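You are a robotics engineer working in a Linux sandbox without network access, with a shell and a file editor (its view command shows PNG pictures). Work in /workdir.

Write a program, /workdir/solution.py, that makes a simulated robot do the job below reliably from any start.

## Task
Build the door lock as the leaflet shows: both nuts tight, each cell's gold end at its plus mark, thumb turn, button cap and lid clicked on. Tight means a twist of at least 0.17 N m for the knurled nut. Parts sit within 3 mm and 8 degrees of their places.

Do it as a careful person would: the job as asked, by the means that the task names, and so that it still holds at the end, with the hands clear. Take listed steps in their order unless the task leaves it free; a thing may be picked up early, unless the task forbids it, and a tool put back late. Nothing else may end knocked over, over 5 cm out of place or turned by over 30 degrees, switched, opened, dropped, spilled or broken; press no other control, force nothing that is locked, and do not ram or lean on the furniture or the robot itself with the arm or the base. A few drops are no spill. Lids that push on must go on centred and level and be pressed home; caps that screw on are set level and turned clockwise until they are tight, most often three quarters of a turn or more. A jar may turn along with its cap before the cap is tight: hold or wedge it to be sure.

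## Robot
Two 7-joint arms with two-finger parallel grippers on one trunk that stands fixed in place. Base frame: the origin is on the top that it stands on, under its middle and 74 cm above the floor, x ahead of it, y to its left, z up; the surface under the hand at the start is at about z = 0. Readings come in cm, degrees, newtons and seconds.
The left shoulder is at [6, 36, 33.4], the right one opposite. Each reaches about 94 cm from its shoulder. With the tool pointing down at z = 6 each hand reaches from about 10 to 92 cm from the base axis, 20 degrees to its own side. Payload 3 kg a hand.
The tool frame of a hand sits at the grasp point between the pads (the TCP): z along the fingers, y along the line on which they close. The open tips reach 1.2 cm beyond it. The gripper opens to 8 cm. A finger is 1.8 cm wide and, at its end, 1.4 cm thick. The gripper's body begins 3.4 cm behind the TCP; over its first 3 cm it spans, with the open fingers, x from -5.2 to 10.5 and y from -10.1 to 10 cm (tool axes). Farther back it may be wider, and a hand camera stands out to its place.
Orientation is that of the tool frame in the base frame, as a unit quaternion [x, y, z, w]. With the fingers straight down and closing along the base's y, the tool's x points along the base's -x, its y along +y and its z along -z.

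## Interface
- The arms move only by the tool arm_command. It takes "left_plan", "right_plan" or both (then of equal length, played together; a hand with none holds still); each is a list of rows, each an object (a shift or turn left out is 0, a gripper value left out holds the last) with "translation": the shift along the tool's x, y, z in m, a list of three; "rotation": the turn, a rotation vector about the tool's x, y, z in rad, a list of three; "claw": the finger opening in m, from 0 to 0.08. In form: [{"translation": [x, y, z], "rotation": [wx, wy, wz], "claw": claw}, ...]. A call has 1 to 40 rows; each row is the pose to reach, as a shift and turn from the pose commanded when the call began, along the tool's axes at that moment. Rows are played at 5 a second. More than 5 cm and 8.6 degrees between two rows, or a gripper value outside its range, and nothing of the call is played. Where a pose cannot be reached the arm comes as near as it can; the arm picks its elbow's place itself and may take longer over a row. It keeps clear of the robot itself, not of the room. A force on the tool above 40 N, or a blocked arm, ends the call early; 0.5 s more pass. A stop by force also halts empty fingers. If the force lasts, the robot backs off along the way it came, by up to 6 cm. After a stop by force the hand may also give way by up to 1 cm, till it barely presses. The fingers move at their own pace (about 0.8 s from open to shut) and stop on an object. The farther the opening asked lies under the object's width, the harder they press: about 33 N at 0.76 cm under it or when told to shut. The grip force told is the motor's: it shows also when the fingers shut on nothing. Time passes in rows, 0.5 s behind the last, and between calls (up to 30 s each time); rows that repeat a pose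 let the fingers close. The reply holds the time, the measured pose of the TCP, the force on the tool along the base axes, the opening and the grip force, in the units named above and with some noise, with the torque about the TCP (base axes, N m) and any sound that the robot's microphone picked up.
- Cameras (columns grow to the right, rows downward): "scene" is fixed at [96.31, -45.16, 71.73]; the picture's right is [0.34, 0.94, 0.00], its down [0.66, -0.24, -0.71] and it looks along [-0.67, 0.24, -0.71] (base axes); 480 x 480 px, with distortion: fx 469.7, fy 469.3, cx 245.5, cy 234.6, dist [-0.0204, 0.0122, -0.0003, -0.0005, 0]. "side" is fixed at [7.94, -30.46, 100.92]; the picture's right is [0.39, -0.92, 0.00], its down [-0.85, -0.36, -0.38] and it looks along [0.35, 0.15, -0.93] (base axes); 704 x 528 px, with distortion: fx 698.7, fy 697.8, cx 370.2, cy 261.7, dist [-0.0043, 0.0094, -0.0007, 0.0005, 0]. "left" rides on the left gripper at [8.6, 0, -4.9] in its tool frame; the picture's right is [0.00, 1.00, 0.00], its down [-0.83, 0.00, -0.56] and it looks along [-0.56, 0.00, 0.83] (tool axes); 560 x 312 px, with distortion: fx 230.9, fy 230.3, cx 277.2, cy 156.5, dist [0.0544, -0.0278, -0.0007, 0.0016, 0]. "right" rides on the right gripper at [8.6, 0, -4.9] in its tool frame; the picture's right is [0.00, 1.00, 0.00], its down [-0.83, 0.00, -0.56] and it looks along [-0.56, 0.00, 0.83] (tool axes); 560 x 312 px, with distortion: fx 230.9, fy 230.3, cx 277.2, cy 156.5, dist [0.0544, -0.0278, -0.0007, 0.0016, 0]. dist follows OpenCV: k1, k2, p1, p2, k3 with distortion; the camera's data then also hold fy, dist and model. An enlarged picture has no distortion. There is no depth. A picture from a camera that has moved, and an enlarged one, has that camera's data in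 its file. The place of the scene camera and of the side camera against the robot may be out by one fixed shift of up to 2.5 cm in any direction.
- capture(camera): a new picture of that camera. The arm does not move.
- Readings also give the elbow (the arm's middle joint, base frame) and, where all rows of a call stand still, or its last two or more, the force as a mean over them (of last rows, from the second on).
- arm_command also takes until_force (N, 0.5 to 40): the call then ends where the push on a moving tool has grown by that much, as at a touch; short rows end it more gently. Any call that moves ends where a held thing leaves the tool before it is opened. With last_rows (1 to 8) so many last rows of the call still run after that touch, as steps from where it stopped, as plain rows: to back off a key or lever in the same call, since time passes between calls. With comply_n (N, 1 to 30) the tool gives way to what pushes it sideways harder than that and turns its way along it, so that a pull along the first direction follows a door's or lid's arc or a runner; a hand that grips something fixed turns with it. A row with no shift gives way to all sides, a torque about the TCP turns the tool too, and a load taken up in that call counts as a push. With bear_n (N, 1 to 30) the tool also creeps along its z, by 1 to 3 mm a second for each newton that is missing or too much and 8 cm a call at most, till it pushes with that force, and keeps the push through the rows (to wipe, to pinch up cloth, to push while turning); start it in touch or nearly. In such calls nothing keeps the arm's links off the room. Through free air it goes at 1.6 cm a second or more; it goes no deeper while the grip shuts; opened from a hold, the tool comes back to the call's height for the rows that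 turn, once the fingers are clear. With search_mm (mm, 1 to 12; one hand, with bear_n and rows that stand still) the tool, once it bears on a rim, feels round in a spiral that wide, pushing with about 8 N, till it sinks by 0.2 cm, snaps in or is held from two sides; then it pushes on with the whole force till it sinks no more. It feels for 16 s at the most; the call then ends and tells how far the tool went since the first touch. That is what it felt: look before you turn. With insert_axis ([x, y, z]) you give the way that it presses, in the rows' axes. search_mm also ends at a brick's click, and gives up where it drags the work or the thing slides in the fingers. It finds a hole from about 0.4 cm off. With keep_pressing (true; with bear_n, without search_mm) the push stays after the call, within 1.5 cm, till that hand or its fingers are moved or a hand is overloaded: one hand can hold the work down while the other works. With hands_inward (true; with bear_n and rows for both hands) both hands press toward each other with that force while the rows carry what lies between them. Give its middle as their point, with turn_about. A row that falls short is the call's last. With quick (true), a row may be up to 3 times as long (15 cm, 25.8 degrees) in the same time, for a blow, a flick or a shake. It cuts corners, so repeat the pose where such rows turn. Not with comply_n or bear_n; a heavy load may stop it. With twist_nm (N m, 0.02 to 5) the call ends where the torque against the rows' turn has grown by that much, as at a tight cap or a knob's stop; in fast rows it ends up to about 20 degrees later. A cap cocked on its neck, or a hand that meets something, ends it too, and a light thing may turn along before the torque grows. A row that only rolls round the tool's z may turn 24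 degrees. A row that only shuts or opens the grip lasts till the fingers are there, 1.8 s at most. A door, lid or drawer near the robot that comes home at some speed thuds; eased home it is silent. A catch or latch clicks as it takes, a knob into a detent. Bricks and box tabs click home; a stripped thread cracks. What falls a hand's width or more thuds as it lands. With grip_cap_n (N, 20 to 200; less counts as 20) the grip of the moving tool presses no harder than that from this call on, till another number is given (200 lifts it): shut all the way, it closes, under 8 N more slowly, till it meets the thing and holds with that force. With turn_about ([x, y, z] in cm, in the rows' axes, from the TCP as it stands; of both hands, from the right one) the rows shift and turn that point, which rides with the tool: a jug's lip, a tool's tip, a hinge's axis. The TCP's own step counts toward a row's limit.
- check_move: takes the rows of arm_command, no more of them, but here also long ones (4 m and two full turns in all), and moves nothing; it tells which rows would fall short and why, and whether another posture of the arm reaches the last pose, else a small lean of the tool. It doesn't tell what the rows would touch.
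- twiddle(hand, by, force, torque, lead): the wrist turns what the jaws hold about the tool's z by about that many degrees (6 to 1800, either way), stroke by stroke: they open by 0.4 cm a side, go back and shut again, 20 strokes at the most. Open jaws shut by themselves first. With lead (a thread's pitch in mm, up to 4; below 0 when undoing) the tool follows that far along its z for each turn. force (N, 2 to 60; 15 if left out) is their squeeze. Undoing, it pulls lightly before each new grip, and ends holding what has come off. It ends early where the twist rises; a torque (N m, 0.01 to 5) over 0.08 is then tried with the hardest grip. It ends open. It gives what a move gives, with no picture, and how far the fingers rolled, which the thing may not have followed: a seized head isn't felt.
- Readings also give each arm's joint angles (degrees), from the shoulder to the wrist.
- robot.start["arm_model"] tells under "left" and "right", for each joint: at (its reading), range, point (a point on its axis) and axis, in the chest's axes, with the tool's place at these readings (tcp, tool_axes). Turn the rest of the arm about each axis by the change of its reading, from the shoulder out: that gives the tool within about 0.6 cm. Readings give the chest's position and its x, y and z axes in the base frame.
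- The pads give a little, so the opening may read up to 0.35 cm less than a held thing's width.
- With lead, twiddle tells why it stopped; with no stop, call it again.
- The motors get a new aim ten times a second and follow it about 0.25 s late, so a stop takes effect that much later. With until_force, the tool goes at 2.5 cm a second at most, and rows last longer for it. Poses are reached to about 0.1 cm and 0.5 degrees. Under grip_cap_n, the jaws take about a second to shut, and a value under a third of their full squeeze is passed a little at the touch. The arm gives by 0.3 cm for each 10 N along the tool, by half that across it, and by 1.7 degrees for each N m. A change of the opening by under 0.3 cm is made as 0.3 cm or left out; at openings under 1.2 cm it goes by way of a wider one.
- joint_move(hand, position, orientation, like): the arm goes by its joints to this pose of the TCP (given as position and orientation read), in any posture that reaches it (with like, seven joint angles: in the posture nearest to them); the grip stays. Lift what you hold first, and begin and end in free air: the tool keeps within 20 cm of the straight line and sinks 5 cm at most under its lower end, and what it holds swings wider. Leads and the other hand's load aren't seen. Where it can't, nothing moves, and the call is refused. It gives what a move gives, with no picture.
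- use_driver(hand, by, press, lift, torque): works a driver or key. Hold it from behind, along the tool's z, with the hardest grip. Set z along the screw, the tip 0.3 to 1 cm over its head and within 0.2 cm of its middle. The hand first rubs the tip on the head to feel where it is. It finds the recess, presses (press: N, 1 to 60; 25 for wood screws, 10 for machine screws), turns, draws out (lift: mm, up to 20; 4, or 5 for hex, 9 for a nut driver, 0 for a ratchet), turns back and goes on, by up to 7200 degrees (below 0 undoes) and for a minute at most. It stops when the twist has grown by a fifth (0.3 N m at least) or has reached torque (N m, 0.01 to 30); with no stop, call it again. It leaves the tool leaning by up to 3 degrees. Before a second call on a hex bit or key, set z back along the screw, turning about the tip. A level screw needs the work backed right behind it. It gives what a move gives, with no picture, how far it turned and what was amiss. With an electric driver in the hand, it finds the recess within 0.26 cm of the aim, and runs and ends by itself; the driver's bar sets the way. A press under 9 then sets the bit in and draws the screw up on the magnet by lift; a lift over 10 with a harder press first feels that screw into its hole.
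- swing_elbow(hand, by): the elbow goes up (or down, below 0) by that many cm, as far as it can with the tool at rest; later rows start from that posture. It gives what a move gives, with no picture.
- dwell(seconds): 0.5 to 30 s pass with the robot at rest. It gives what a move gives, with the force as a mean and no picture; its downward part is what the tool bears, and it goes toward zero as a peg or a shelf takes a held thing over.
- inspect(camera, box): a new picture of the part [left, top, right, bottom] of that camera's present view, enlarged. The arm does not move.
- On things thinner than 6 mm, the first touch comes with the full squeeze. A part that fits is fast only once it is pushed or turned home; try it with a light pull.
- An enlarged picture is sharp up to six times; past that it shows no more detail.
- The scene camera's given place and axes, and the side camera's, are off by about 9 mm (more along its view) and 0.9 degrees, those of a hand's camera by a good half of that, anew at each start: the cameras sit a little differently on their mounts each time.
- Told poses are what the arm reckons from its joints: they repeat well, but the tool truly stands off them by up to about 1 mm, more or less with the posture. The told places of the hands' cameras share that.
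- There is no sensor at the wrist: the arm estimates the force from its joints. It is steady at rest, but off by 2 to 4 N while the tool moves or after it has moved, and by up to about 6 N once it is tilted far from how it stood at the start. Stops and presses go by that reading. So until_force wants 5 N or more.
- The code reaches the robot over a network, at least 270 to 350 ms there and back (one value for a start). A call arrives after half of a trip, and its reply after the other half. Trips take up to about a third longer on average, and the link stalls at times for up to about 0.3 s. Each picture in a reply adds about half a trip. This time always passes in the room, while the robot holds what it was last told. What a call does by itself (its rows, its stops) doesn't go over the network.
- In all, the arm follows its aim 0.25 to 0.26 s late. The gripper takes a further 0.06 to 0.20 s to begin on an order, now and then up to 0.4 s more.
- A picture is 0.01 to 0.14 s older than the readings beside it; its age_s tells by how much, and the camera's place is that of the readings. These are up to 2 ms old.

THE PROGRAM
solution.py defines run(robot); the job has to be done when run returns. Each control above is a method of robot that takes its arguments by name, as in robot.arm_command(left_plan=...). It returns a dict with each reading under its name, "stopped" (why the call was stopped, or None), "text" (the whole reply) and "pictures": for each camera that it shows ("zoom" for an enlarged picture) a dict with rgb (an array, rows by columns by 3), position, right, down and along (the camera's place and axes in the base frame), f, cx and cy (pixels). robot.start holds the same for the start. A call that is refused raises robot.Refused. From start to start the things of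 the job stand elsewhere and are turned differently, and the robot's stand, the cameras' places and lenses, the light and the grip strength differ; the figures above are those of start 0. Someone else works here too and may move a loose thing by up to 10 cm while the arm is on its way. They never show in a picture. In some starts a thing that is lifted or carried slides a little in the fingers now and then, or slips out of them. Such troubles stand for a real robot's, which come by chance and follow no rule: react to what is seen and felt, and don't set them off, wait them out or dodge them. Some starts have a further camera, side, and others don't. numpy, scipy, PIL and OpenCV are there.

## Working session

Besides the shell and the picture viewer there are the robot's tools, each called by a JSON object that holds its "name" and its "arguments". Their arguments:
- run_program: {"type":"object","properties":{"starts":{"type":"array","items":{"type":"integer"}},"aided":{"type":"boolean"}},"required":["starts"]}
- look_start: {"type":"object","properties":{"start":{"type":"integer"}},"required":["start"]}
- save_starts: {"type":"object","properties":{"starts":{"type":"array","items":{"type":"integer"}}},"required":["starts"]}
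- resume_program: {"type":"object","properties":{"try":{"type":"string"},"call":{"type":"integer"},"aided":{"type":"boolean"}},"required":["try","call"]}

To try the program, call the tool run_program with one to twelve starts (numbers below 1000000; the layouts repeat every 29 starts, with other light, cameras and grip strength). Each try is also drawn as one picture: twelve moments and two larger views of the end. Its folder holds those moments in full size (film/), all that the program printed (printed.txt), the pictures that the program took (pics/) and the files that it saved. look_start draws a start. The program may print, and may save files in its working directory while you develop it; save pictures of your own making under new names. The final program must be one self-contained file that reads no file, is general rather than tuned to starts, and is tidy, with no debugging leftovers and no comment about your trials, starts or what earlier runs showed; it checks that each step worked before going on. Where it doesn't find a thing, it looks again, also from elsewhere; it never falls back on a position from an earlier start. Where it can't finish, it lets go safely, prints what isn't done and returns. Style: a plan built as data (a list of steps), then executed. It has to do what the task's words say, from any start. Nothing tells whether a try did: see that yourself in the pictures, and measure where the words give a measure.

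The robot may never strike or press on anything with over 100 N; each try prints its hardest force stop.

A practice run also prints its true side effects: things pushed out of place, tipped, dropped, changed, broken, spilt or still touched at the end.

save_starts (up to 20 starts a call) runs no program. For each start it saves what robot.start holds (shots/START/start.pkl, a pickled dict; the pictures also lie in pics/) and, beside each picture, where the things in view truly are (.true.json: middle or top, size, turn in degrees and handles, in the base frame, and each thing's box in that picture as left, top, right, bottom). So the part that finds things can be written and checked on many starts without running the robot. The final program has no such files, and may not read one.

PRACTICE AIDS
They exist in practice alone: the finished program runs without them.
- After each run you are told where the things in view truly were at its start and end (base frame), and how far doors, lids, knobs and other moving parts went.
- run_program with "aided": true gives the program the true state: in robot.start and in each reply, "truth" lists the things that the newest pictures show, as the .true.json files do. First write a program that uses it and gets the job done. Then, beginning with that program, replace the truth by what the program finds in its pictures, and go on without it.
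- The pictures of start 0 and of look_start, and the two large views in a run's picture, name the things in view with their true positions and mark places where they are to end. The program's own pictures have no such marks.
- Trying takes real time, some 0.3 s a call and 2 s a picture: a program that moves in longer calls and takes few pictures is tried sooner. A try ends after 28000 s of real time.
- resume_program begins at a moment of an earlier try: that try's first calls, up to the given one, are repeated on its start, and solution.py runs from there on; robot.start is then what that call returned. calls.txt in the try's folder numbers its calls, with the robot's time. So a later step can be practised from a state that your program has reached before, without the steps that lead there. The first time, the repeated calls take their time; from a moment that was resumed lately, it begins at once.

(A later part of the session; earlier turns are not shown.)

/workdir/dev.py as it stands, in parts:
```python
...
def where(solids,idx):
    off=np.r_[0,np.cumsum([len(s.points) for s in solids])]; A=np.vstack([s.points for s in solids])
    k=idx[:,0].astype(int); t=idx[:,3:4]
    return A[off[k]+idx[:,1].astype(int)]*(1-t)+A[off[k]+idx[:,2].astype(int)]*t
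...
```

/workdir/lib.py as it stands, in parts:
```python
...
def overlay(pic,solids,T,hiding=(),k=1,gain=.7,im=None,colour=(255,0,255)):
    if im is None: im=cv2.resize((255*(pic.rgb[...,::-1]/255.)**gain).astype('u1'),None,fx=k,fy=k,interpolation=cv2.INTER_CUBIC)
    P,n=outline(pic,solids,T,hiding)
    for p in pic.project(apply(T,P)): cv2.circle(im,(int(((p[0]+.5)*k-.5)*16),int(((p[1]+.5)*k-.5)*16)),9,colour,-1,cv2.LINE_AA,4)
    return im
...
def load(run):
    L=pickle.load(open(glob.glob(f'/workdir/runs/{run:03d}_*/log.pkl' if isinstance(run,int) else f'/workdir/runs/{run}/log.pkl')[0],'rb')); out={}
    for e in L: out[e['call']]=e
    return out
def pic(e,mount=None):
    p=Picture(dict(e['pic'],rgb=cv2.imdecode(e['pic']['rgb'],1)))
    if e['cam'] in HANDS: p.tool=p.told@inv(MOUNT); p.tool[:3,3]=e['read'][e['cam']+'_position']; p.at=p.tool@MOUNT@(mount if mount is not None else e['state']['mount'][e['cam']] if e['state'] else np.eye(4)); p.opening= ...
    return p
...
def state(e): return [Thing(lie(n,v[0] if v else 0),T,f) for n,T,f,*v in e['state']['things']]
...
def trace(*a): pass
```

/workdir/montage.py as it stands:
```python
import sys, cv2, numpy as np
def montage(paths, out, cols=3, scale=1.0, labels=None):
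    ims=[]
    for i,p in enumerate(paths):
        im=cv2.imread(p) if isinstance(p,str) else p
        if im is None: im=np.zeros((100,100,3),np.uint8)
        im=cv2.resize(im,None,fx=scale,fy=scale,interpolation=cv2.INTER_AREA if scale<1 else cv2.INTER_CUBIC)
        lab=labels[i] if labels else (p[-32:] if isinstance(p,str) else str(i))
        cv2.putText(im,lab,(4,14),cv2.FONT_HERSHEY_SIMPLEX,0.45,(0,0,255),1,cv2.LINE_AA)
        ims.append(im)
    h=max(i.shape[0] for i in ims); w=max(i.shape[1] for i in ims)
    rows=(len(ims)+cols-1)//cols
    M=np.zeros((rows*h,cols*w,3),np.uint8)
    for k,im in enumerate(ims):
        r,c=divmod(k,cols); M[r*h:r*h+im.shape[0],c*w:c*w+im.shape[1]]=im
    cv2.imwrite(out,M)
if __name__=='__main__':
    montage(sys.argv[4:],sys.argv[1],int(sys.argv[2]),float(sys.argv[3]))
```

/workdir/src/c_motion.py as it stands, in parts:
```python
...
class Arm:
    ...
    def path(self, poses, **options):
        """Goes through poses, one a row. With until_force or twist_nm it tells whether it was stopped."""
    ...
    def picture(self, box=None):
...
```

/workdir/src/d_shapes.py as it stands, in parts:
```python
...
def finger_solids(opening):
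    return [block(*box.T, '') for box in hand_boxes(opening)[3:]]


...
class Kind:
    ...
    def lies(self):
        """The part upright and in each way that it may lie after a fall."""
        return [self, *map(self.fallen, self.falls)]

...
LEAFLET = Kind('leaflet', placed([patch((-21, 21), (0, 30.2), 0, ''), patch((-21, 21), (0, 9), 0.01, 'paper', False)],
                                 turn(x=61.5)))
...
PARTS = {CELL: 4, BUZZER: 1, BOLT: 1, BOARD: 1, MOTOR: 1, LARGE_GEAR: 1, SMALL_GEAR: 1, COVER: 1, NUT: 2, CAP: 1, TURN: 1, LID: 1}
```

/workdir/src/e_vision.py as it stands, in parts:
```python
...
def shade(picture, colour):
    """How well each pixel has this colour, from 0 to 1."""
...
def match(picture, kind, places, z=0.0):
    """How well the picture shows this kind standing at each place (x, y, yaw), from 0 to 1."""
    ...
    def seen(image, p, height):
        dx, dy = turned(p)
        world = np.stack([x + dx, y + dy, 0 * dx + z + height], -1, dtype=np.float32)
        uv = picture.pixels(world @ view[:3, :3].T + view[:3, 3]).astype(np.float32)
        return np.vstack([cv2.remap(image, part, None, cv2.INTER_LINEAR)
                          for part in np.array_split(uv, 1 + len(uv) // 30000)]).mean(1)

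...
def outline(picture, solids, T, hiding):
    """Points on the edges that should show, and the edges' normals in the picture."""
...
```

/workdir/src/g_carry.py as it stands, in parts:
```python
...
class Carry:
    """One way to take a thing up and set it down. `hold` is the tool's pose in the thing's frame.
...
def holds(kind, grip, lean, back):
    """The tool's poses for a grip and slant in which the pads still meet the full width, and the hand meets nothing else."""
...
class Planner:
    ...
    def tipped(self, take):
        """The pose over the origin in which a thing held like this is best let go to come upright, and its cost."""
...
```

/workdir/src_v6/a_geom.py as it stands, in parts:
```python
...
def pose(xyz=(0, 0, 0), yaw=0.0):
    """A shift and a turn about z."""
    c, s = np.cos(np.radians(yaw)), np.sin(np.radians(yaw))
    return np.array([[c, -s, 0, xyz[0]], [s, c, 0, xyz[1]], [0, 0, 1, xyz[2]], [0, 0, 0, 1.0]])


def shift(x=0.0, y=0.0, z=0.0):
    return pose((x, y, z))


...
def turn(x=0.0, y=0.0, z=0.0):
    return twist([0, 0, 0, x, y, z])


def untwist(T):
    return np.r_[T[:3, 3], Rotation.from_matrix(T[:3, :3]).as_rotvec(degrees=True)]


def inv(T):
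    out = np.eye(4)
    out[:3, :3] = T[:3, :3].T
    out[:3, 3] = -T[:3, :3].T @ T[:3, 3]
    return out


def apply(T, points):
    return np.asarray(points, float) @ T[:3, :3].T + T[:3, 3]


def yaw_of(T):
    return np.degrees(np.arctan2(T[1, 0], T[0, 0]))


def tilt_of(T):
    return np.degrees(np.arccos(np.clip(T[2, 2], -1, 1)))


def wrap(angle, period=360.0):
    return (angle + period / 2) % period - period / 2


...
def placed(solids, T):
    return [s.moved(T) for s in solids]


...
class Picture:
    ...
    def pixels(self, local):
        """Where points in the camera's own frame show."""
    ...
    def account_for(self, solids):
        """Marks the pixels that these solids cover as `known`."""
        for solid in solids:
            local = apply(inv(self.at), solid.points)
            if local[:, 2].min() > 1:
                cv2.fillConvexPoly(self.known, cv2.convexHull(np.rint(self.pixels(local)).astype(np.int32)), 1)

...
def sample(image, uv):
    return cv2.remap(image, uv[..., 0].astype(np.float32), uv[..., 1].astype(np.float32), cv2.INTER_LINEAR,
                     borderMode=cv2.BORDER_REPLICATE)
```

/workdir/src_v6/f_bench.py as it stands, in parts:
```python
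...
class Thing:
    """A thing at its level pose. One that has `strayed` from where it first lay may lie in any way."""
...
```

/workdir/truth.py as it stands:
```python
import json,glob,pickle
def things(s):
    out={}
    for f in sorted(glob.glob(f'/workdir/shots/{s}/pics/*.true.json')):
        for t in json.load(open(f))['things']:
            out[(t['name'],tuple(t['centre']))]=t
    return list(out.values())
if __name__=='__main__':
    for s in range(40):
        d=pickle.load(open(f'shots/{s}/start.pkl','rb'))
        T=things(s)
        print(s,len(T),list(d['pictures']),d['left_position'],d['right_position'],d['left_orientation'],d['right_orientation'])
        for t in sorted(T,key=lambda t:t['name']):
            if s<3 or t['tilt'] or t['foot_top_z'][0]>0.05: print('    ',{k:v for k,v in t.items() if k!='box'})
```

```bash
cd /workdir && python - <<'E'
from lib import *
import os
for d in sorted(glob.glob('runs/033_*'))[:12]:
    L=load(os.path.basename(d)); e=[x for x in L.values() if x['state'] and x['state']['tall'] is not None]
    if not e: continue
    e=e[-1]; T=e['state']['tall']; b=state(e)[0].at
    tr={t['name']:t for x in L.values() for t in x['read'].get('truth',[])}
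    n=[k for k in tr if 'leaf' in k or 'instr' in k or 'sheet' in k]
    print(d[9:],untwist(inv(b)@T)[[0,1,5]].round(1),[(k,apply(inv(b),tr[k]['centre']).round(1),round(wrap(tr[k]['yaw']-yaw_of(b),180)),tr[k]['size']) for k in n] or list(tr))
E
```

```text
start10 [ 3.  25.5 -0.4] [('leaflet', array([ 3. , 34.9, 13.3]), -2, [42.0, 19.3, 26.5])]
start11 [-2.  26.7  1.2] ['dead bolt', 'round buzzer', 'worm motor', 'large gear', 'small gear', 'circuit board', 'lock cover', 'teal cell', 'knurled nut', 'thumb turn', 'red button cap', 'battery lid']
start13 [ 0.  26.5  1.7] ['dead bolt', 'round buzzer', 'worm motor', 'large gear', 'small gear', 'circuit board', 'lock cover', 'teal cell', 'knurled nut', 'thumb turn', 'red button cap', 'battery lid']
start15 [ 1.1 26.3 -0.1] ['dead bolt', 'round buzzer', 'worm motor', 'large gear', 'small gear', 'circuit board', 'lock cover', 'teal cell', 'knurled nut', 'thumb turn', 'red button cap', 'battery lid']
start16 [-0.1 25.6  1.5] ['dead bolt', 'round buzzer', 'worm motor', 'large gear', 'small gear', 'circuit board', 'lock cover', 'teal cell', 'knurled nut', 'thumb turn', 'red button cap', 'battery lid']
start18 [-1.9 23.9  3.2] ['dead bolt', 'round buzzer', 'worm motor', 'large gear', 'small gear', 'circuit board', 'lock cover', 'teal cell', 'knurled nut', 'thumb turn', 'red button cap', 'battery lid']
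start20 [ 0.3 26.5  0.7] ['dead bolt', 'round buzzer', 'worm motor', 'large gear', 'small gear', 'circuit board', 'lock cover', 'teal cell', 'knurled nut', 'thumb turn', 'red button cap', 'battery lid']
start22 [ 0.6 26.   1.3] ['dead bolt', 'round buzzer', 'worm motor', 'large gear', 'small gear', 'circuit board', 'lock cover', 'teal cell', 'knurled nut', 'thumb turn', 'red button cap', 'battery lid']
start27 [ 2.6 27.6  1.2] ['dead bolt', 'round buzzer', 'worm motor', 'large gear', 'small gear', 'circuit board', 'lock cover', 'teal cell', 'knurled nut', 'thumb turn', 'red button cap', 'battery lid']
start8 [ 4.8 26.9  4.2] ['dead bolt', 'round buzzer', 'worm motor', 'large gear', 'small gear', 'circuit board', 'lock cover', 'teal cell', 'knurled nut', 'thumb turn', 'red button cap', 'battery lid']
start9 [-7.7 26.1 -0.4] ['dead bolt', 'round buzzer', 'worm motor', 'large gear', 'small gear', 'circuit board', 'lock cover', 'teal cell', 'knurled nut', 'thumb turn', 'red button cap', 'battery lid']
```

```bash
cd /workdir && cat truth.py; python - <<'E'
from lib import *
import os
for d in sorted(glob.glob('runs/03[37]_*')):
    s=int(d.split('start')[1]); th=_things(s) if 0 else None
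    tr={}
    for f in glob.glob(f'shots/{s}/**/*.true.json',recursive=True):
        j=json.load(open(f)); 
        for t in (j if isinstance(j,list) else j['things']): tr[t['name']]=t
    T=[l for l in open(d+'/trace.txt') if ': leaflet' in l]; C=[l for l in open(d+'/trace.txt') if 'calibrated' in l]
    if not C or 'leaflet' not in tr: continue
    import re
    m=re.findall(r'\] \[(.*?)\] (\S+)',C[-1])[0]; b=pose(np.array(m[0].split(),float),float(m[1])); t=tr['leaflet']
    true=inv(b)@pose((*t['centre'][:2],0),t['yaw']); y=wrap(yaw_of(true),180); true=pose(true[:3,3],y)@shift(y=-9.65)
    e=np.array(T[-1].split('[')[1].strip(']\n').split(),float)
    print(s,np.r_[true[:2,3],y].round(1),(e[[0,1,5]]-np.r_[true[:2,3],y]).round(1),end=' | ')
E
```

```text
import json,glob,pickle
def things(s):
    out={}
    for f in sorted(glob.glob(f'/workdir/shots/{s}/pics/*.true.json')):
        for t in json.load(open(f))['things']:
            out[(t['name'],tuple(t['centre']))]=t
    return list(out.values())
if __name__=='__main__':
    for s in range(40):
        d=pickle.load(open(f'shots/{s}/start.pkl','rb'))
        T=things(s)
        print(s,len(T),list(d['pictures']),d['left_position'],d['right_position'],d['left_orientation'],d['right_orientation'])
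        for t in sorted(T,key=lambda t:t['name']):
            if s<3 or t['tilt'] or t['foot_top_z'][0]>0.05: print('    ',{k:v for k,v in t.items() if k!='box'})
10 [ 2.7 25.2 -2. ] [0.4 0.3 1.6] | 
```

```bash
cd /workdir && python - <<'E'
from lib import *
ims=[]
for r in ('033_start18','033_start9','033_start8','033_start27','037_start26','037_start3'):
    L=load(r); e=[x for x in L.values() if x['state'] and x['state']['tall'] is not None]; T=e[-1]['state']['tall']
    best=max((x for x in e[6:60] if x['box'] is None),key=lambda x:len(outline(pic(x),LEAFLET.solids,T,[])[0]))
    ims.append(overlay(pic(best),LEAFLET.solids,T,(),1.1))
montage(ims,'view/a.png',3,1)
E
```

```text
(no output)
```

View /workdir/view/a.png

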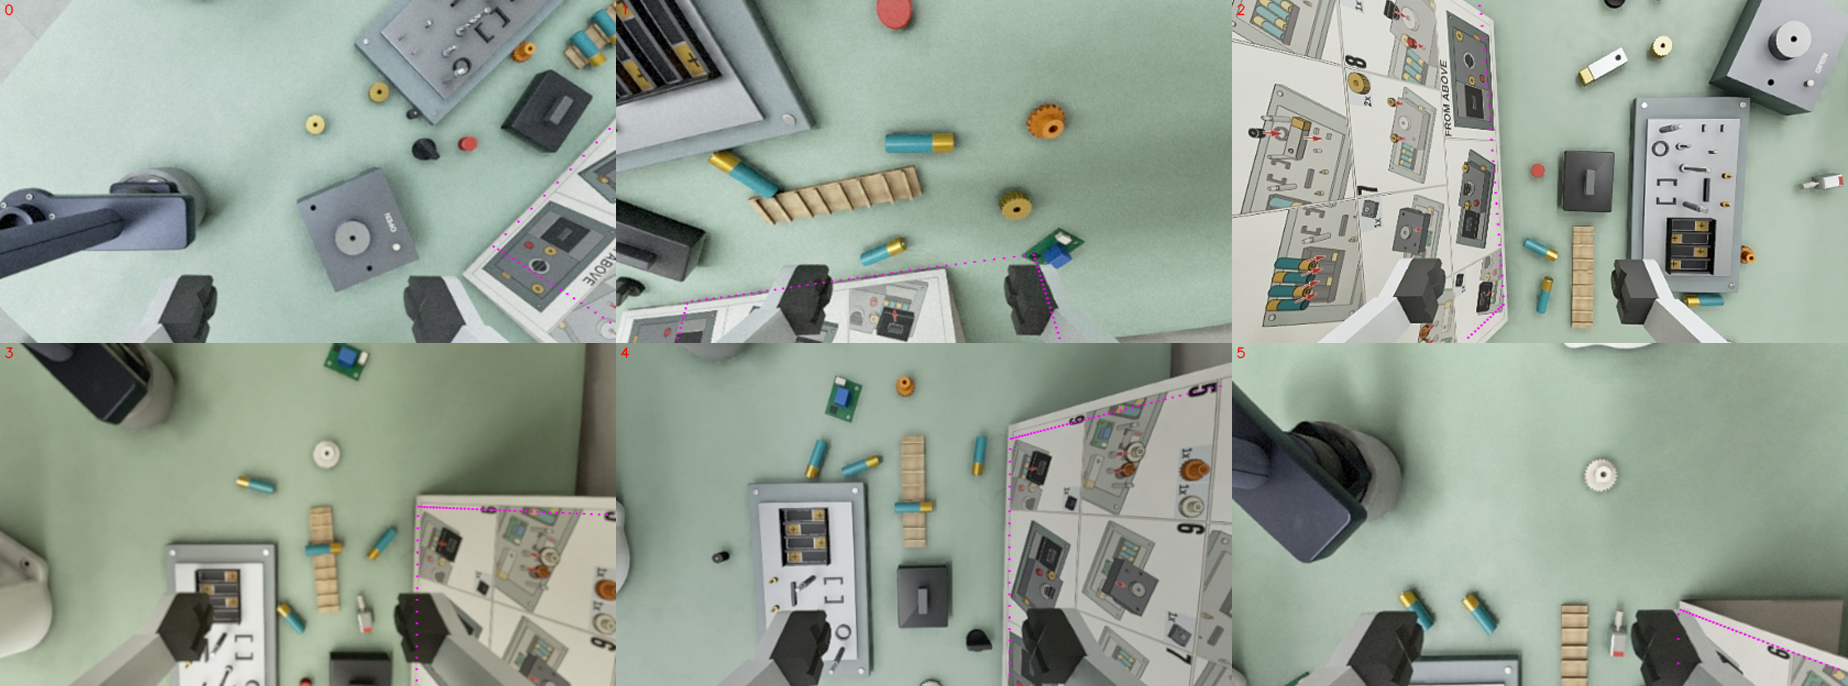

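```bash
cd /workdir && sed -n '/^class Picture/,$p' src/a_geom.py; ls -la disc*.pkl; cat o1.txt o2.txt
```

```text
class Picture:
    """A picture with the model of its camera. `at` is the camera's pose: x right, y down, z ahead.

    A hand's picture also knows the pose of the tool.
    """

    def __init__(self, data):
        self.rgb = data['rgb']
        self.height, self.width = self.rgb.shape[:2]
        self.focal = np.array([data['f'], data.get('fy', data['f'])], float)
        self.centre = np.array([data['cx'], data['cy']], float)
        self.dist = np.array(data.get('dist', np.zeros(5)), float)
        self.told = pose(data['position'])
        axes = np.column_stack([data['right'], data['down'], data['along']])
        self.told[:3, :3] = Rotation.from_matrix(axes).as_matrix()
        self.at, self.tool = self.told, None
        self.shades = {}
        self.known = np.zeros((self.height, self.width), np.float32)

    @cached_property
    def light(self):
        """The picture in linear light, in which blur leaves an edge in its place."""
        return cv2.GaussianBlur((self.rgb.astype(np.float32) / 255) ** 2.2, (0, 0), 0.7)

    def pixels(self, local):
        """Where points in the camera's own frame show."""
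        xy = local[..., :2] / np.maximum(local[..., 2:], 1e-2)
        if self.dist.any():
            k1, k2, p1, p2, _ = self.dist
            x, y = xy[..., 0].clip(-3, 3), xy[..., 1].clip(-3, 3)
            r2 = np.minimum(x * x + y * y, 2.3)
            gain = 1 + k1 * r2 + k2 * r2 * r2
            xy = np.stack([x * gain + 2 * p1 * x * y + p2 * (r2 + 2 * x * x),
                           y * gain + 2 * p2 * x * y + p1 * (r2 + 2 * y * y)], -1)
        return xy * self.focal + self.centre - 0.5

    def project(self, points):
        return self.pixels(apply(inv(self.at), points))

    def inside(self, uv, border=0):
        return np.all((uv >= border) & (uv <= [self.width - 1 - border, self.height - 1 - border]), axis=-1)

    def account_for(self, solids):
        """Marks the pixels that these solids cover as `known`."""
        for solid in solids:
            local = apply(inv(self.at), solid.points)
            if local[:, 2].min() > 1:
                cv2.fillConvexPoly(self.known, cv2.convexHull(np.rint(self.pixels(local)).astype(np.int32)), 1)

    def on_level(self, uv, z):
        """The points at height z that show at these pixels."""
        K = np.array([[self.focal[0], 0, self.centre[0] - 0.5], [0, self.focal[1], self.centre[1] - 0.5], [0, 0, 1]])
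        xy = cv2.undistortPoints(np.array(uv, float).reshape(-1, 1, 2), K, self.dist)[:, 0]
        rays = np.c_[xy, np.ones(len(xy))] @ self.at[:3, :3].T
        return self.at[:3, 3] + rays * ((z - self.at[2, 3]) / np.minimum(rays[:, 2], -1e-3))[:, None]


def tone(light):
    """Brightness with the dark tones spread, for judging contrast."""
    return np.sqrt(255 * light ** (1 / 2.2) + 12)


def sample(image, uv):
    return cv2.remap(image, uv[..., 0].astype(np.float32), uv[..., 1].astype(np.float32), cv2.INTER_LINEAR,
                     borderMode=cv2.BORDER_REPLICATE)ls: cannot access 'disc*.pkl': No such file or directory
```

```bash
cd /workdir && cat > t_leaf2.py <<'E'
from lib import *
import os
def leaflet_behind(picture, base, hiding):
    def border(inset):
        foot = [(x, inset, 0) for x in range(-20, 21, 2)]
        return apply(turn(x=61.5), foot + [(side * (21 - inset), y, 0) for side in (-1, 1) for y in range(1, 11)])
    picture.account_for(hiding)
    paper = np.pad(np.where(picture.known, np.nan, shade(picture, 'paper')), 1, constant_values=np.nan)
    places = np.array([base @ pose((x, y, 0), yaw) for x in np.arange(-12, 12, 0.5) for y in np.arange(20, 33, 0.4) for yaw in np.arange(-9, 10, 1.5)])
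    views = (inv(picture.at) @ places)[:, :3]
    inner, outer = (sample(paper, 1 + picture.pixels(np.swapaxes(views @ np.c_[p, np.ones(len(p))].T, 1, 2))) for p in (border(0.5), border(-0.6)))
    scores = np.nansum(inner - outer, axis=1)
    return places[scores.argmax()], scores.max(), np.isfinite(inner-outer)[scores.argmax()].sum()
ims=[]
for d in sorted(glob.glob('runs/03[37]_*')):
    L=load(os.path.basename(d)); e=[x for x in L.values() if x['state'] and x['state']['tall'] is not None]
    c=[int(l.split(':')[0]) for l in open(d+'/trace.txt') if ': leaflet' in l]
    if not c: continue
    p=pic(L[c[0]]); nxt=[k for k in L if k>c[0]][0]; b=state(L[nxt])[0].at; t=time.time()
    T,s,n=leaflet_behind(p,b,placed(finger_solids(8),p.tool)); print(d[9:],untwist(inv(b)@T)[[0,1,5]].round(1),round(s,1),n,round(time.time()-t,1),end=' | ')
    rel=inv(b)@T; b2=state(e[-1])[0].at
    best=max((x for x in e[6:60] if x['box'] is None),key=lambda x:len(outline(pic(x),LEAFLET.solids,b2@rel,[])[0]),default=L[c[0]])
    ims.append(overlay(pic(best),LEAFLET.solids,b2@rel,(),.66)); del L,e
montage(ims,'view/a.png',5,1)
E
python t_leaf2.py
```

```text
start10 [ 2.5 25.6 -1.5] 25.8 33 0.4 | start11 [-2.5 26.8  0. ] 25.6 37 0.5 | start13 [ 0.5 26.   1.5] 24.6 33 0.5 | start15 [ 1.  26.4  0. ] 26.7 31 0.5 | start16 [-0.5 25.2  0. ] 32.4 41 0.5 | start18 [ 4.  24.4  3. ] 28.7 31 0.4 | start20 [-0.5 26.   0. ] 27.8 32 0.5 | start22 [ 0.  25.6  0. ] 26.4 38 0.5 | start27 [ 1.5 26.8  0. ] 19.6 23 0.5 | start8 [ 5.  26.4  3. ] 29.4 41 0.4 | start9 [ 1.5 26.   0. ] 28.1 35 0.4 | start0 [ 1.5 26.4  1.5] 29.7 36 0.5 | start1 [ 0.  26.4  1.5] 20.8 38 0.4 | start14 [-0.5 26.8  0. ] 22.4 26 0.3 | start17 [-0.5 26.4  0. ] 22.6 29 0.4 | start2 [-0.5 26.8  0. ] 29.3 31 0.4 | start23 [ 2.5 26.   3. ]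 24.8 37 0.5 | start24 [ 0.5 25.6  0. ] 28.7 36 0.5 | start25 [ 1.  26.4  3. ] 23.7 28 0.4 | start26 [ 1.  26.8 -1.5] 23.6 25 0.4 | start28 [-0.5 26.4  0. ] 30.5 40 0.6 | start3 [ 0.5 26.8  0. ] 24.4 37 0.5 | start5 [ 0.  26.4  0. ] 24.7 34 0.4 | 
```

View /workdir/view/a.png

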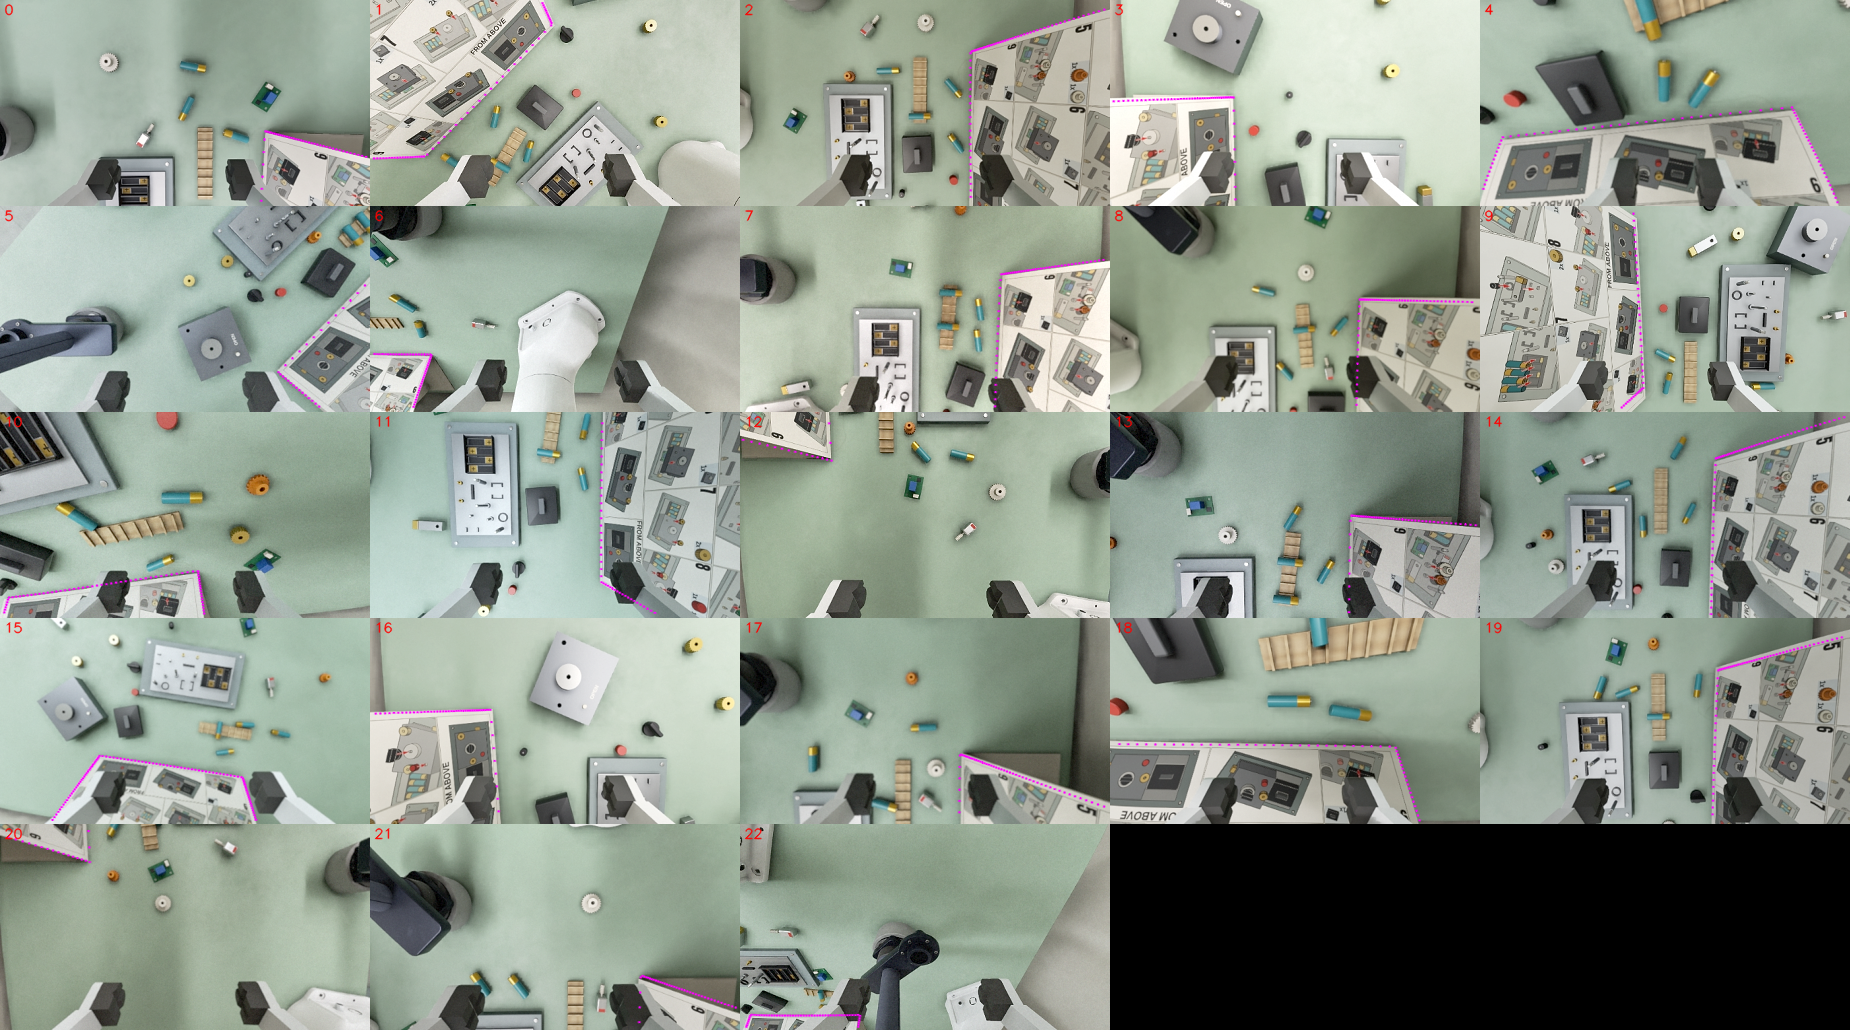

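```bash
cd /workdir && awk -F: '$1>=1436 && $1<=1700' runs/037_start23/trace.txt | grep "==\|near\|set down\|in hand" | sed 's/daring.*//' | cut -c1-150 | head -34;  awk -F: '$1>=620 && $1<=660' runs/037_start23/trace.txt | grep -v "hit\|look there" | cut -c1-200; ls disc*
```

```text
1456: == thumb turn clearing right 3.85 3.63 45.00 3065.00 
1465: near [-0.04 -0.12 0.02 -0.00 -0.00 -0.21] 0.86 FALSE [0.52 -1.11 0.96] 0 tilt 96
1473: in hand [0.15 -0.14 -0.27 0.04 0.02 -2.02] 0.95 [0.10 -0.10 -0.24 1.52 0.04 -2.01] 0.97 3.48
1475: set down [0.02 0.05 -0.08] [0.40 0.20 1.20]
1480: == thumb turn righting right 6.41 3.40 0.00 3148.40 
1488: near [0.09 -0.13 -0.10 0.00 0.00 -4.21] 0.75 FALSE [-0.69 -0.21 1.64] -0 tilt 122
1494: in hand [-0.01 -0.01 -0.06 0.00 0.01 -0.37] 0.89 [-0.02 -0.01 -0.06 -0.03 0.89 -0.40] 0.91 3.33
1496: set down [-0.02 0.04 -0.03] [0.50 -0.10 1.90]
1501: == thumb turn righting right 8.76 3.40 15.00 3203.20 
1508: near [-0.04 -0.13 -0.07 0.01 0.00 0.92] 0.92 FALSE [0.90 -0.06 1.67] -0 tilt 122
1514: in hand [-0.08 -0.01 0.02 0.00 -0.00 -0.25] 0.97 [-0.08 -0.01 0.02 -0.02 -0.10 -0.29] 0.97 3.33
1516: set down [-0.05 -0.04 -0.07] [1.50 1.80 -1.30]
1521: == thumb turn righting right 9.60 3.40 0.00 3251.10 
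1528: near [-0.01 -0.12 -0.09 0.00 -0.00 0.55] 0.99 FALSE [0.98 -0.04 1.65] 1 tilt 122
1534: in hand [0.01 -0.01 0.18 0.00 0.01 -0.29] 0.89 [-0.01 -0.01 0.18 0.06 1.02 -0.19] 0.87 3.31
1536: set down [0.04 -0.01 -0.03] [0.40 1.20 2.40]
1541: == thumb turn righting right 11.32 3.40 15.00 3300.10 
1548: near [-0.05 -0.11 -0.06 0.00 -0.00 1.62] 0.99 FALSE [0.90 0.14 1.68] 0 tilt 122
1554: in hand [-0.06 -0.01 0.06 0.00 -0.01 -0.08] 0.99 [-0.05 -0.01 0.06 0.04 -0.27 -0.05] 0.98 3.33
1556: set down [0.03 -0.00 -0.09] [1.20 1.90 -1.70]
1561: == thumb turn righting right 10.27 3.40 0.00 3347.20 
1568: near [-0.05 -0.14 -0.12 0.01 -0.00 2.28] 0.77 FALSE [0.89 0.06 1.62] 1 tilt 122
1574: in hand [-0.07 -0.01 0.01 0.00 0.01 0.06] 0.79 [-0.07 -0.01 0.01 0.02 0.59 0.11] 0.80 3.33
1576: set down [-0.01 -0.03 -0.03] [0.60 1.50 -0.50]
1581: == thumb turn righting right 22.41 3.40 0.00 3395.30 
1588: near [-0.05 -0.09 -0.11 0.01 -0.00 2.27] 0.99 FALSE [1.00 0.03 1.63] 0 tilt 122
1594: in hand [0.05 -0.01 0.01 0.00 0.00 -0.12] 0.86 [0.05 -0.01 0.01 0.03 0.28 -0.10] 0.86 3.33
1596: set down [-0.00 -0.04 -0.03] [1.20 2.70 -1.70]
1601: == thumb turn righting right 12.07 3.40 15.00 3443.70 
1608: near [-0.01 -0.07 -0.13 0.01 -0.00 0.22] 0.98 FALSE [0.88 0.23 1.61] 0 tilt 122
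1614: in hand [-0.01 -0.01 0.05 0.00 -0.01 0.00] 0.99 [0.01 -0.01 0.05 0.06 -0.31 0.04] 0.99 3.33
1616: set down [0.05 -0.03 -0.09] [0.30 2.30 0.10]
1621: == thumb turn righting right 8.73 3.40 15.00 3490.40 
1628: near [-0.06 -0.11 -0.07 0.00 -0.00 1.86] 0.79 FALSE [0.87 0.17 1.67] -0 tilt 122
620:    !! trouble: test drop
621: DROPPED large gear [35.04 -17.94 14.00] [([31.7, -17.8, 1.6], 180)]
625: examine large gear [12.99 -47.42 0.00] 134.99 None ['124:0.34/0.16', '124:0.03/0.01', '124:0.03/0.02', '124:0.01/0.01', '124:0.00/0.00', '124:0.01/0.01', '124:0.01/0.00', '124:0.01/0.00', '124:0.
626: examine large gear [18.83 -53.35 0.00] 137.29 None ['124:0.30/0.14', '124:0.29/0.14', '124:0.03/0.01', '124:0.01/0.00', '124:0.01/0.00', '124:0.01/0.01', '124:0.01/0.00', '124:0.01/0.00', '124:0.
627: examine large gear [11.76 -46.15 0.00] 135.55 None ['124:0.34/0.17', '124:0.03/0.02', '124:0.01/0.00', '124:0.02/0.01', '124:0.01/0.00', '124:0.01/0.01', '124:0.01/0.00', '124:0.01/0.00', '124:0.
628: examine large gear [17.60 -52.11 0.00] 138.26 None ['124:0.28/0.13', '124:0.35/0.17', '124:0.02/0.01', '124:0.01/0.01', '124:0.01/0.00', '124:0.01/0.00', '124:0.01/0.00', '124:0.01/0.00', '124:0.
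629: examine large gear [20.22 -54.12 0.00] -31.50 None ['90:0.04/0.02', '90:0.04/0.02', '90:0.00/0.00', '90:0.02/0.01', '90:0.00/0.00', '90:0.02/0.01', '90:0.02/0.01', '90:0.01/0.01', '90:0.00/0.00',
630: examine large gear [21.41 -55.33 0.00] -31.67 None ['90:0.04/0.02', '90:0.01/0.00', '90:0.00/0.00', '90:0.02/0.01', '90:0.02/0.01', '90:0.02/0.01', '90:0.04/0.02', '90:0.00/0.00', '90:0.02/0.01',
639: study large gear [35.04 -17.94 2.50] 3 (np.float64(124.0), [31.7, -17.8, 2.4], 54) ['0.70/0.68', '0.70/0.68', '0.68/0.68', '0.69/0.68'] [([31.7, -17.8, 2.4], 180)]
642: examine large gear [19.71 -54.34 0.00] 137.88 None ['124:0.33/0.16', '124:0.32/0.16', '124:0.01/0.01', '124:0.01/0.00', '124:0.01/0.00', '124:0.06/0.03', '124:0.05/0.02', '124:0.05/0.02', '124:0.
643: examine large gear [11.75 -46.32 0.00] 136.00 None ['124:0.33/0.17', '124:0.33/0.17', '124:0.02/0.01', '124:0.01/0.00', '124:0.01/0.00', '124:0.01/0.01', '124:0.01/0.00', '124:0.01/0.00', '124:0.
644: examine large gear [14.47 -49.11 0.00] 137.94 None ['124:0.31/0.16', '124:0.35/0.18', '124:0.02/0.01', '124:0.01/0.00', '124:0.01/0.01', '124:0.01/0.00', '124:0.01/0.00', '124:0.01/0.00', '124:0.
645: examine large gear [42.51 -12.12 0.00] 146.05 None ['90:0.34/0.29', '90:0.29/0.21', '90:0.31/0.22', '90:0.27/0.18', '90:0.23/0.14', '90:0.30/0.22', '90:0.25/0.19', '90:0.22/0.17', '90:0.27/0.19',
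646: examine large gear [16.30 -50.91 0.00] 138.06 None ['124:0.29/0.14', '124:0.28/0.13', '124:0.01/0.01', '124:0.01/0.00', '124:0.01/0.01', '124:0.01/0.01', '124:0.02/0.01', '124:0.01/0.00', '124:0.
647: examine large gear [19.04 -53.14 0.00] -32.62 None ['90:0.05/0.03', '90:0.02/0.01', '90:0.01/0.01', '90:0.02/0.01', '90:0.02/0.01', '90:0.02/0.01', '90:0.02/0.01', '90:0.01/0.00', '90:0.01/0.00',
648: examine large gear [10.48 -44.42 0.00] -59.32 None ['90:0.03/0.02', '90:0.04/0.03', '90:0.04/0.02', '90:0.01/0.00', '90:0.06/0.03', '90:0.01/0.00', '90:0.02/0.01', '90:0.02/0.01', '90:0.01/0.00',
657: study large gear [31.34 -16.44 2.50] 3 None ['0.63/0.43', '0.33/0.79', '0.35/0.70', '0.33/0.73'] [([31.7, -17.8, 2.4], 180)]
disc0.pkl
```

```bash
cd /workdir && cat > t_right.py <<'E'
from lib import *
P=Planner(None,None)
for part in PARTS:
    for kind in part.lies[1:]:
        slants=[(0,0,0)]+[(lean, back * np.sign(lean), 0) for lean in (-40,-32,-24, -15, 15, 30, 40) for back in (0, -0.4)]
        o=[]
        for g in kind.grips:
            for lean,back,_ in slants:
                for h in holds(kind,g,lean,back):
                    c,at=P.tipped(Carry(0,'left',Thing(kind,np.eye(4)),h,g.width,None))
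                    o.append((round(c,1),round(tilt_of(at@kind.rest)),lean,g.width))
        o=sorted(set(o)); seen=set(); print(part.name,round(tilt_of(kind.rest)),[x for x in o if not (x[2] in seen or seen.add(x[2]))][:5])
E
python t_right.py; python - <<'E'
import glob,re,collections
S=collections.defaultdict(list)
for f in glob.glob('/workdir/runs/0[23]*/trace.txt'):
    lie={}; pend=None
    for l in open(f):
        m=re.match(r'\d+: examine (.*?) \[.*?\] \S+ (\d+) ',l)
        if m: lie[m[1]]=int(m[2])
        m=re.match(r'\d+: == (.*?) (righting|direct|relay|clearing) \w+ \S+ \S+ (\S+)',l)
        if m:
            if pend and pend[3] and m[1]==pend[0]: S[pend[0],pend[2]].append(f'{pend[1]:.0f}>{lie.get(m[1]) if m[2]=="righting" else 0}')
            pend=[m[1],float(m[3]),None,False] if m[2]=='righting' else None
        if pend and ': near' in l: pend[2]=lie.get(pend[0])
        if pend and 'set down' in l: pend[3]=True
for k in sorted(S,key=str): print(k,dict(collections.Counter(S[k])))
E
```

```text
cell 90 [(np.float64(7.2), 6, -40, 1.4), (np.float64(7.5), 6, -32, 1.4), (np.float64(8.6), 10, -24, 1.4), (np.float64(12.1), 22, 40, 1.4), (np.float64(12.2), 15, -15, 1.4)]
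buzzer 90 [(np.float64(8.5), 10, -24, 1.4), (np.float64(11.3), 19, -15, 1.4), (np.float64(11.5), 22, 40, 1.4), (np.float64(14.8), 32, 30, 1.4), (np.float64(16.4), 34, 0, 1.4)]
buzzer 180 [(np.float64(40.5), 100, -24, 1.4), (np.float64(41.7), 116, 40, 1.4), (np.float64(43.2), 109, -15, 1.4), (np.float64(45.1), 126, 30, 1.4), (np.float64(48.1), 124, 0, 1.4)]
bolt 90 [(np.float64(8.8), 10, -24, 6.4), (np.float64(11.3), 19, -15, 6.4), (np.float64(11.9), 26, 40, 6.4), (np.float64(15.1), 32, 30, 6.4), (np.float64(16.3), 34, 0, 6.4)]
bolt 90 [(np.float64(4.5), 2, -40, 2.0), (np.float64(5.6), 2, -32, 2.0), (np.float64(8.4), 10, -24, 2.0), (np.float64(10.6), 18, 40, 2.0), (np.float64(10.7), 15, -15, 2.0)]
bolt 90 [(np.float64(6.3), 6, -40, 2.0), (np.float64(6.7), 6, -32, 2.0), (np.float64(8.5), 10, -24, 2.0), (np.float64(11.0), 15, -15, 2.0), (np.float64(12.4), 22, 40, 2.0)]
board 180 [(np.float64(38.8), 92, -24, 3.6), (np.float64(41.8), 101, -15, 3.6), (np.float64(41.8), 112, 40, 5.0), (np.float64(45.5), 122, 30, 5.0), (np.float64(46.9), 124, 0, 5.0)]
board 145 [(np.float64(27.9), 65, -24, 5.0), (np.float64(30.6), 77, 40, 5.0), (np.float64(31.0), 74, -15, 5.0), (np.float64(33.9), 87, 30, 5.0), (np.float64(35.7), 85, 0, 5.0)]
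board 123 [(np.float64(18.6), 39, -32, 5.0), (np.float64(20.7), 43, -24, 5.0), (np.float64(23.4), 52, -15, 5.0), (np.float64(23.9), 55, 40, 5.0), (np.float64(26.6), 65, 30, 5.0)]
motor 90 [(np.float64(10.5), 10, -24, 5.0), (np.float64(12.0), 26, 40, 5.0), (np.float64(13.3), 19, -15, 5.0), (np.float64(15.4), 36, 30, 5.0), (np.float64(18.2), 34, 0, 5.0)]
motor 90 [(np.float64(10.6), 10, -24, 5.0), (np.float64(12.0), 26, 40, 5.0), (np.float64(13.3), 19, -15, 5.0), (np.float64(15.4), 36, 30, 5.0), (np.float64(18.2), 34, 0, 5.0)]
motor 180 [(np.float64(40.1), 92, -24, 1.8), (np.float64(42.0), 116, 40, 5.0), (np.float64(43.1), 101, -15, 1.8), (np.float64(45.4), 126, 30, 5.0), (np.float64(47.7), 116, 0, 1.8)]
motor 90 [(np.float64(7.0), 2, -32, 1.8), (np.float64(9.3), 10, -24, 1.8), (np.float64(11.8), 19, -15, 1.8), (np.float64(12.7), 22, 40, 1.8), (np.float64(15.6), 32, 30, 1.8)]
large gear 90 [(np.float64(12.2), 10, -24, 3.1), (np.float64(12.5), 26, 40, 3.1), (np.float64(12.8), 6, -32, 3.1), (np.float64(14.2), 19, -15, 3.1), (np.float64(16.1), 36, 30, 3.1)]
large gear 124 [(np.float64(20.7), 44, -24, 3.1), (np.float64(23.6), 56, 40, 3.1), (np.float64(23.9), 53, -15, 3.1), (np.float64(27.0), 66, 30, 3.1), (np.float64(29.0), 64, 0, 3.1)]
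large gear 180 [(np.float64(39.4), 96, -24, 3.1), (np.float64(42.1), 112, 40, 3.1), (np.float64(42.4), 105, -15, 3.1), (np.float64(45.4), 122, 30, 3.1), (np.float64(47.1), 124, 0, 3.1)]
small gear 112 [(np.float64(18.4), 32, -24, 2.1), (np.float64(19.7), 48, 40, 2.1), (np.float64(20.9), 41, -15, 2.1), (np.float64(23.2), 58, 30, 2.1), (np.float64(25.3), 56, 0, 2.1)]
small gear 180 [(np.float64(39.6), 100, -24, 2.1), (np.float64(42.0), 116, 40, 2.1), (np.float64(42.6), 109, -15, 2.1), (np.float64(45.5), 126, 30, 2.1), (np.float64(47.3), 124, 0, 2.1)]
nut 90 [(np.float64(10.2), 10, -24, 2.4), (np.float64(11.8), 26, 40, 2.4), (np.float64(12.9), 19, -15, 2.4), (np.float64(15.2), 36, 30, 2.4), (np.float64(17.6), 34, 0, 2.4)]
nut 180 [(np.float64(38.7), 100, -24, 2.4), (np.float64(41.8), 109, -15, 2.4), (np.float64(42.1), 112, 40, 2.4), (np.float64(45.2), 122, 30, 2.4), (np.float64(46.8), 124, 0, 2.4)]
button cap 84 [(np.float64(8.9), 4, -24, 1.9), (np.float64(9.7), 20, 40, 1.9), (np.float64(11.4), 13, -15, 1.9), (np.float64(13.1), 30, 30, 1.9), (np.float64(15.7), 28, 0, 1.9)]
button cap 180 [(np.float64(39.8), 100, -24, 1.9), (np.float64(42.0), 116, 40, 1.9), (np.float64(42.5), 109, -15, 1.9), (np.float64(45.3), 126, 30, 1.9), (np.float64(47.6), 124, 0, 1.9)]
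thumb turn 122 [(np.float64(18.8), 38, -24, 3.4), (np.float64(22.0), 47, -15, 3.4), (np.float64(22.8), 54, 40, 3.4), (np.float64(26.2), 64, 30, 3.4), (np.float64(27.1), 62, 0, 3.4)]
thumb turn 77 [(np.float64(9.9), 1, -24, 2.9), (np.float64(10.2), 13, 40, 2.9), (np.float64(11.8), 6, -15, 2.9), (np.float64(12.5), 23, 30, 2.9), (np.float64(15.3), 21, 0, 2.9)]
thumb turn 180 [(np.float64(36.9), 92, -32, 2.9), (np.float64(39.0), 100, -24, 3.4), (np.float64(41.8), 105, -15, 2.9), (np.float64(42.5), 116, 40, 3.4), (np.float64(46.2), 122, 30, 2.9)]
lid 90 []
lid 90 [(np.float64(6.0), 2, -40, 6.6), (np.float64(6.4), 2, -32, 6.6), (np.float64(9.8), 6, -24, 6.6), (np.float64(12.5), 15, -15, 6.6), (np.float64(12.8), 18, 40, 6.6)]
lid 160 [(np.float64(39.9), 84, -32, 6.6), (np.float64(42.1), 92, -24, 6.6), (np.float64(45.4), 100, -15, 6.6), (np.float64(46.1), 107, 40, 6.6), (np.float64(49.3), 116, 30, 6.6)]
lid 180 [(np.float64(39.6), 84, -32, 6.6), (np.float64(42.1), 92, -24, 6.6), (np.float64(45.2), 101, -15, 6.6), (np.float64(45.9), 108, 40, 6.6), (np.float64(49.0), 118, 30, 6.6)]
('board', 145) {'24>0': 1}
('board', 180) {'24>180': 8, '24>145': 1}
('bolt', 90) {'0>90': 1, '15>90': 1, '0>0': 1, '40>0': 1}
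('button cap', 180) {'24>84': 4}
('button cap', 84) {'0>0': 1, '24>0': 3, '15>0': 3}
('buzzer', 180) {'24>90': 2, '15>0': 1, '40>90': 1}
('buzzer', 90) {'40>180': 1, '24>0': 1}
('large gear', 124) {'40>0': 2, '24>0': 1}
('large gear', 128) {'0>0': 1, '40>0': 1}
('motor', 90) {'0>90': 1, '24>0': 1}
('nut', 180) {'24>90': 3}
('nut', 90) {'30>0': 1, '0>90': 1, '24>0': 1, '24>180': 1, '15>0': 1}
('small gear', 112) {'30>112': 1, '24>0': 3, '15>112': 2}
('thumb turn', 122) {'15>0': 1, '24>0': 3, '30>122': 1, '0>122': 8, '15>122': 8}
```

```bash
cd /workdir && sleep 420; pgrep -f t_disc2 | wc -l; python - <<'E'
import pickle
for h in (0,1):
    try: o=pickle.load(open(f'/workdir/disc{h}.pkl','rb')); print(len(o),sorted({x['key'][0] for x in o}))
    except Exception as e: print(e)
E
```

```text
2
72 ['037_start0', '037_start14', '037_start24', '037_start26']
87 ['037_start1', '037_start17', '037_start23']
```

```bash
cd /workdir; pgrep -f t_disc2 | wc -l; cat o1.txt o2.txt; python - <<'E'
import pickle
for h in (0,1):
    try: o=pickle.load(open(f'/workdir/disc{h}.pkl','rb')); print(len(o),sorted({x['key'][0] for x in o}))
    except Exception as e: print(e)
E
diff -rq src src_v6
```

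```text
1
97 ['037_start0', '037_start14', '037_start24', '037_start26', '037_start3']
113 ['037_start1', '037_start17', '037_start23', '037_start25']
```

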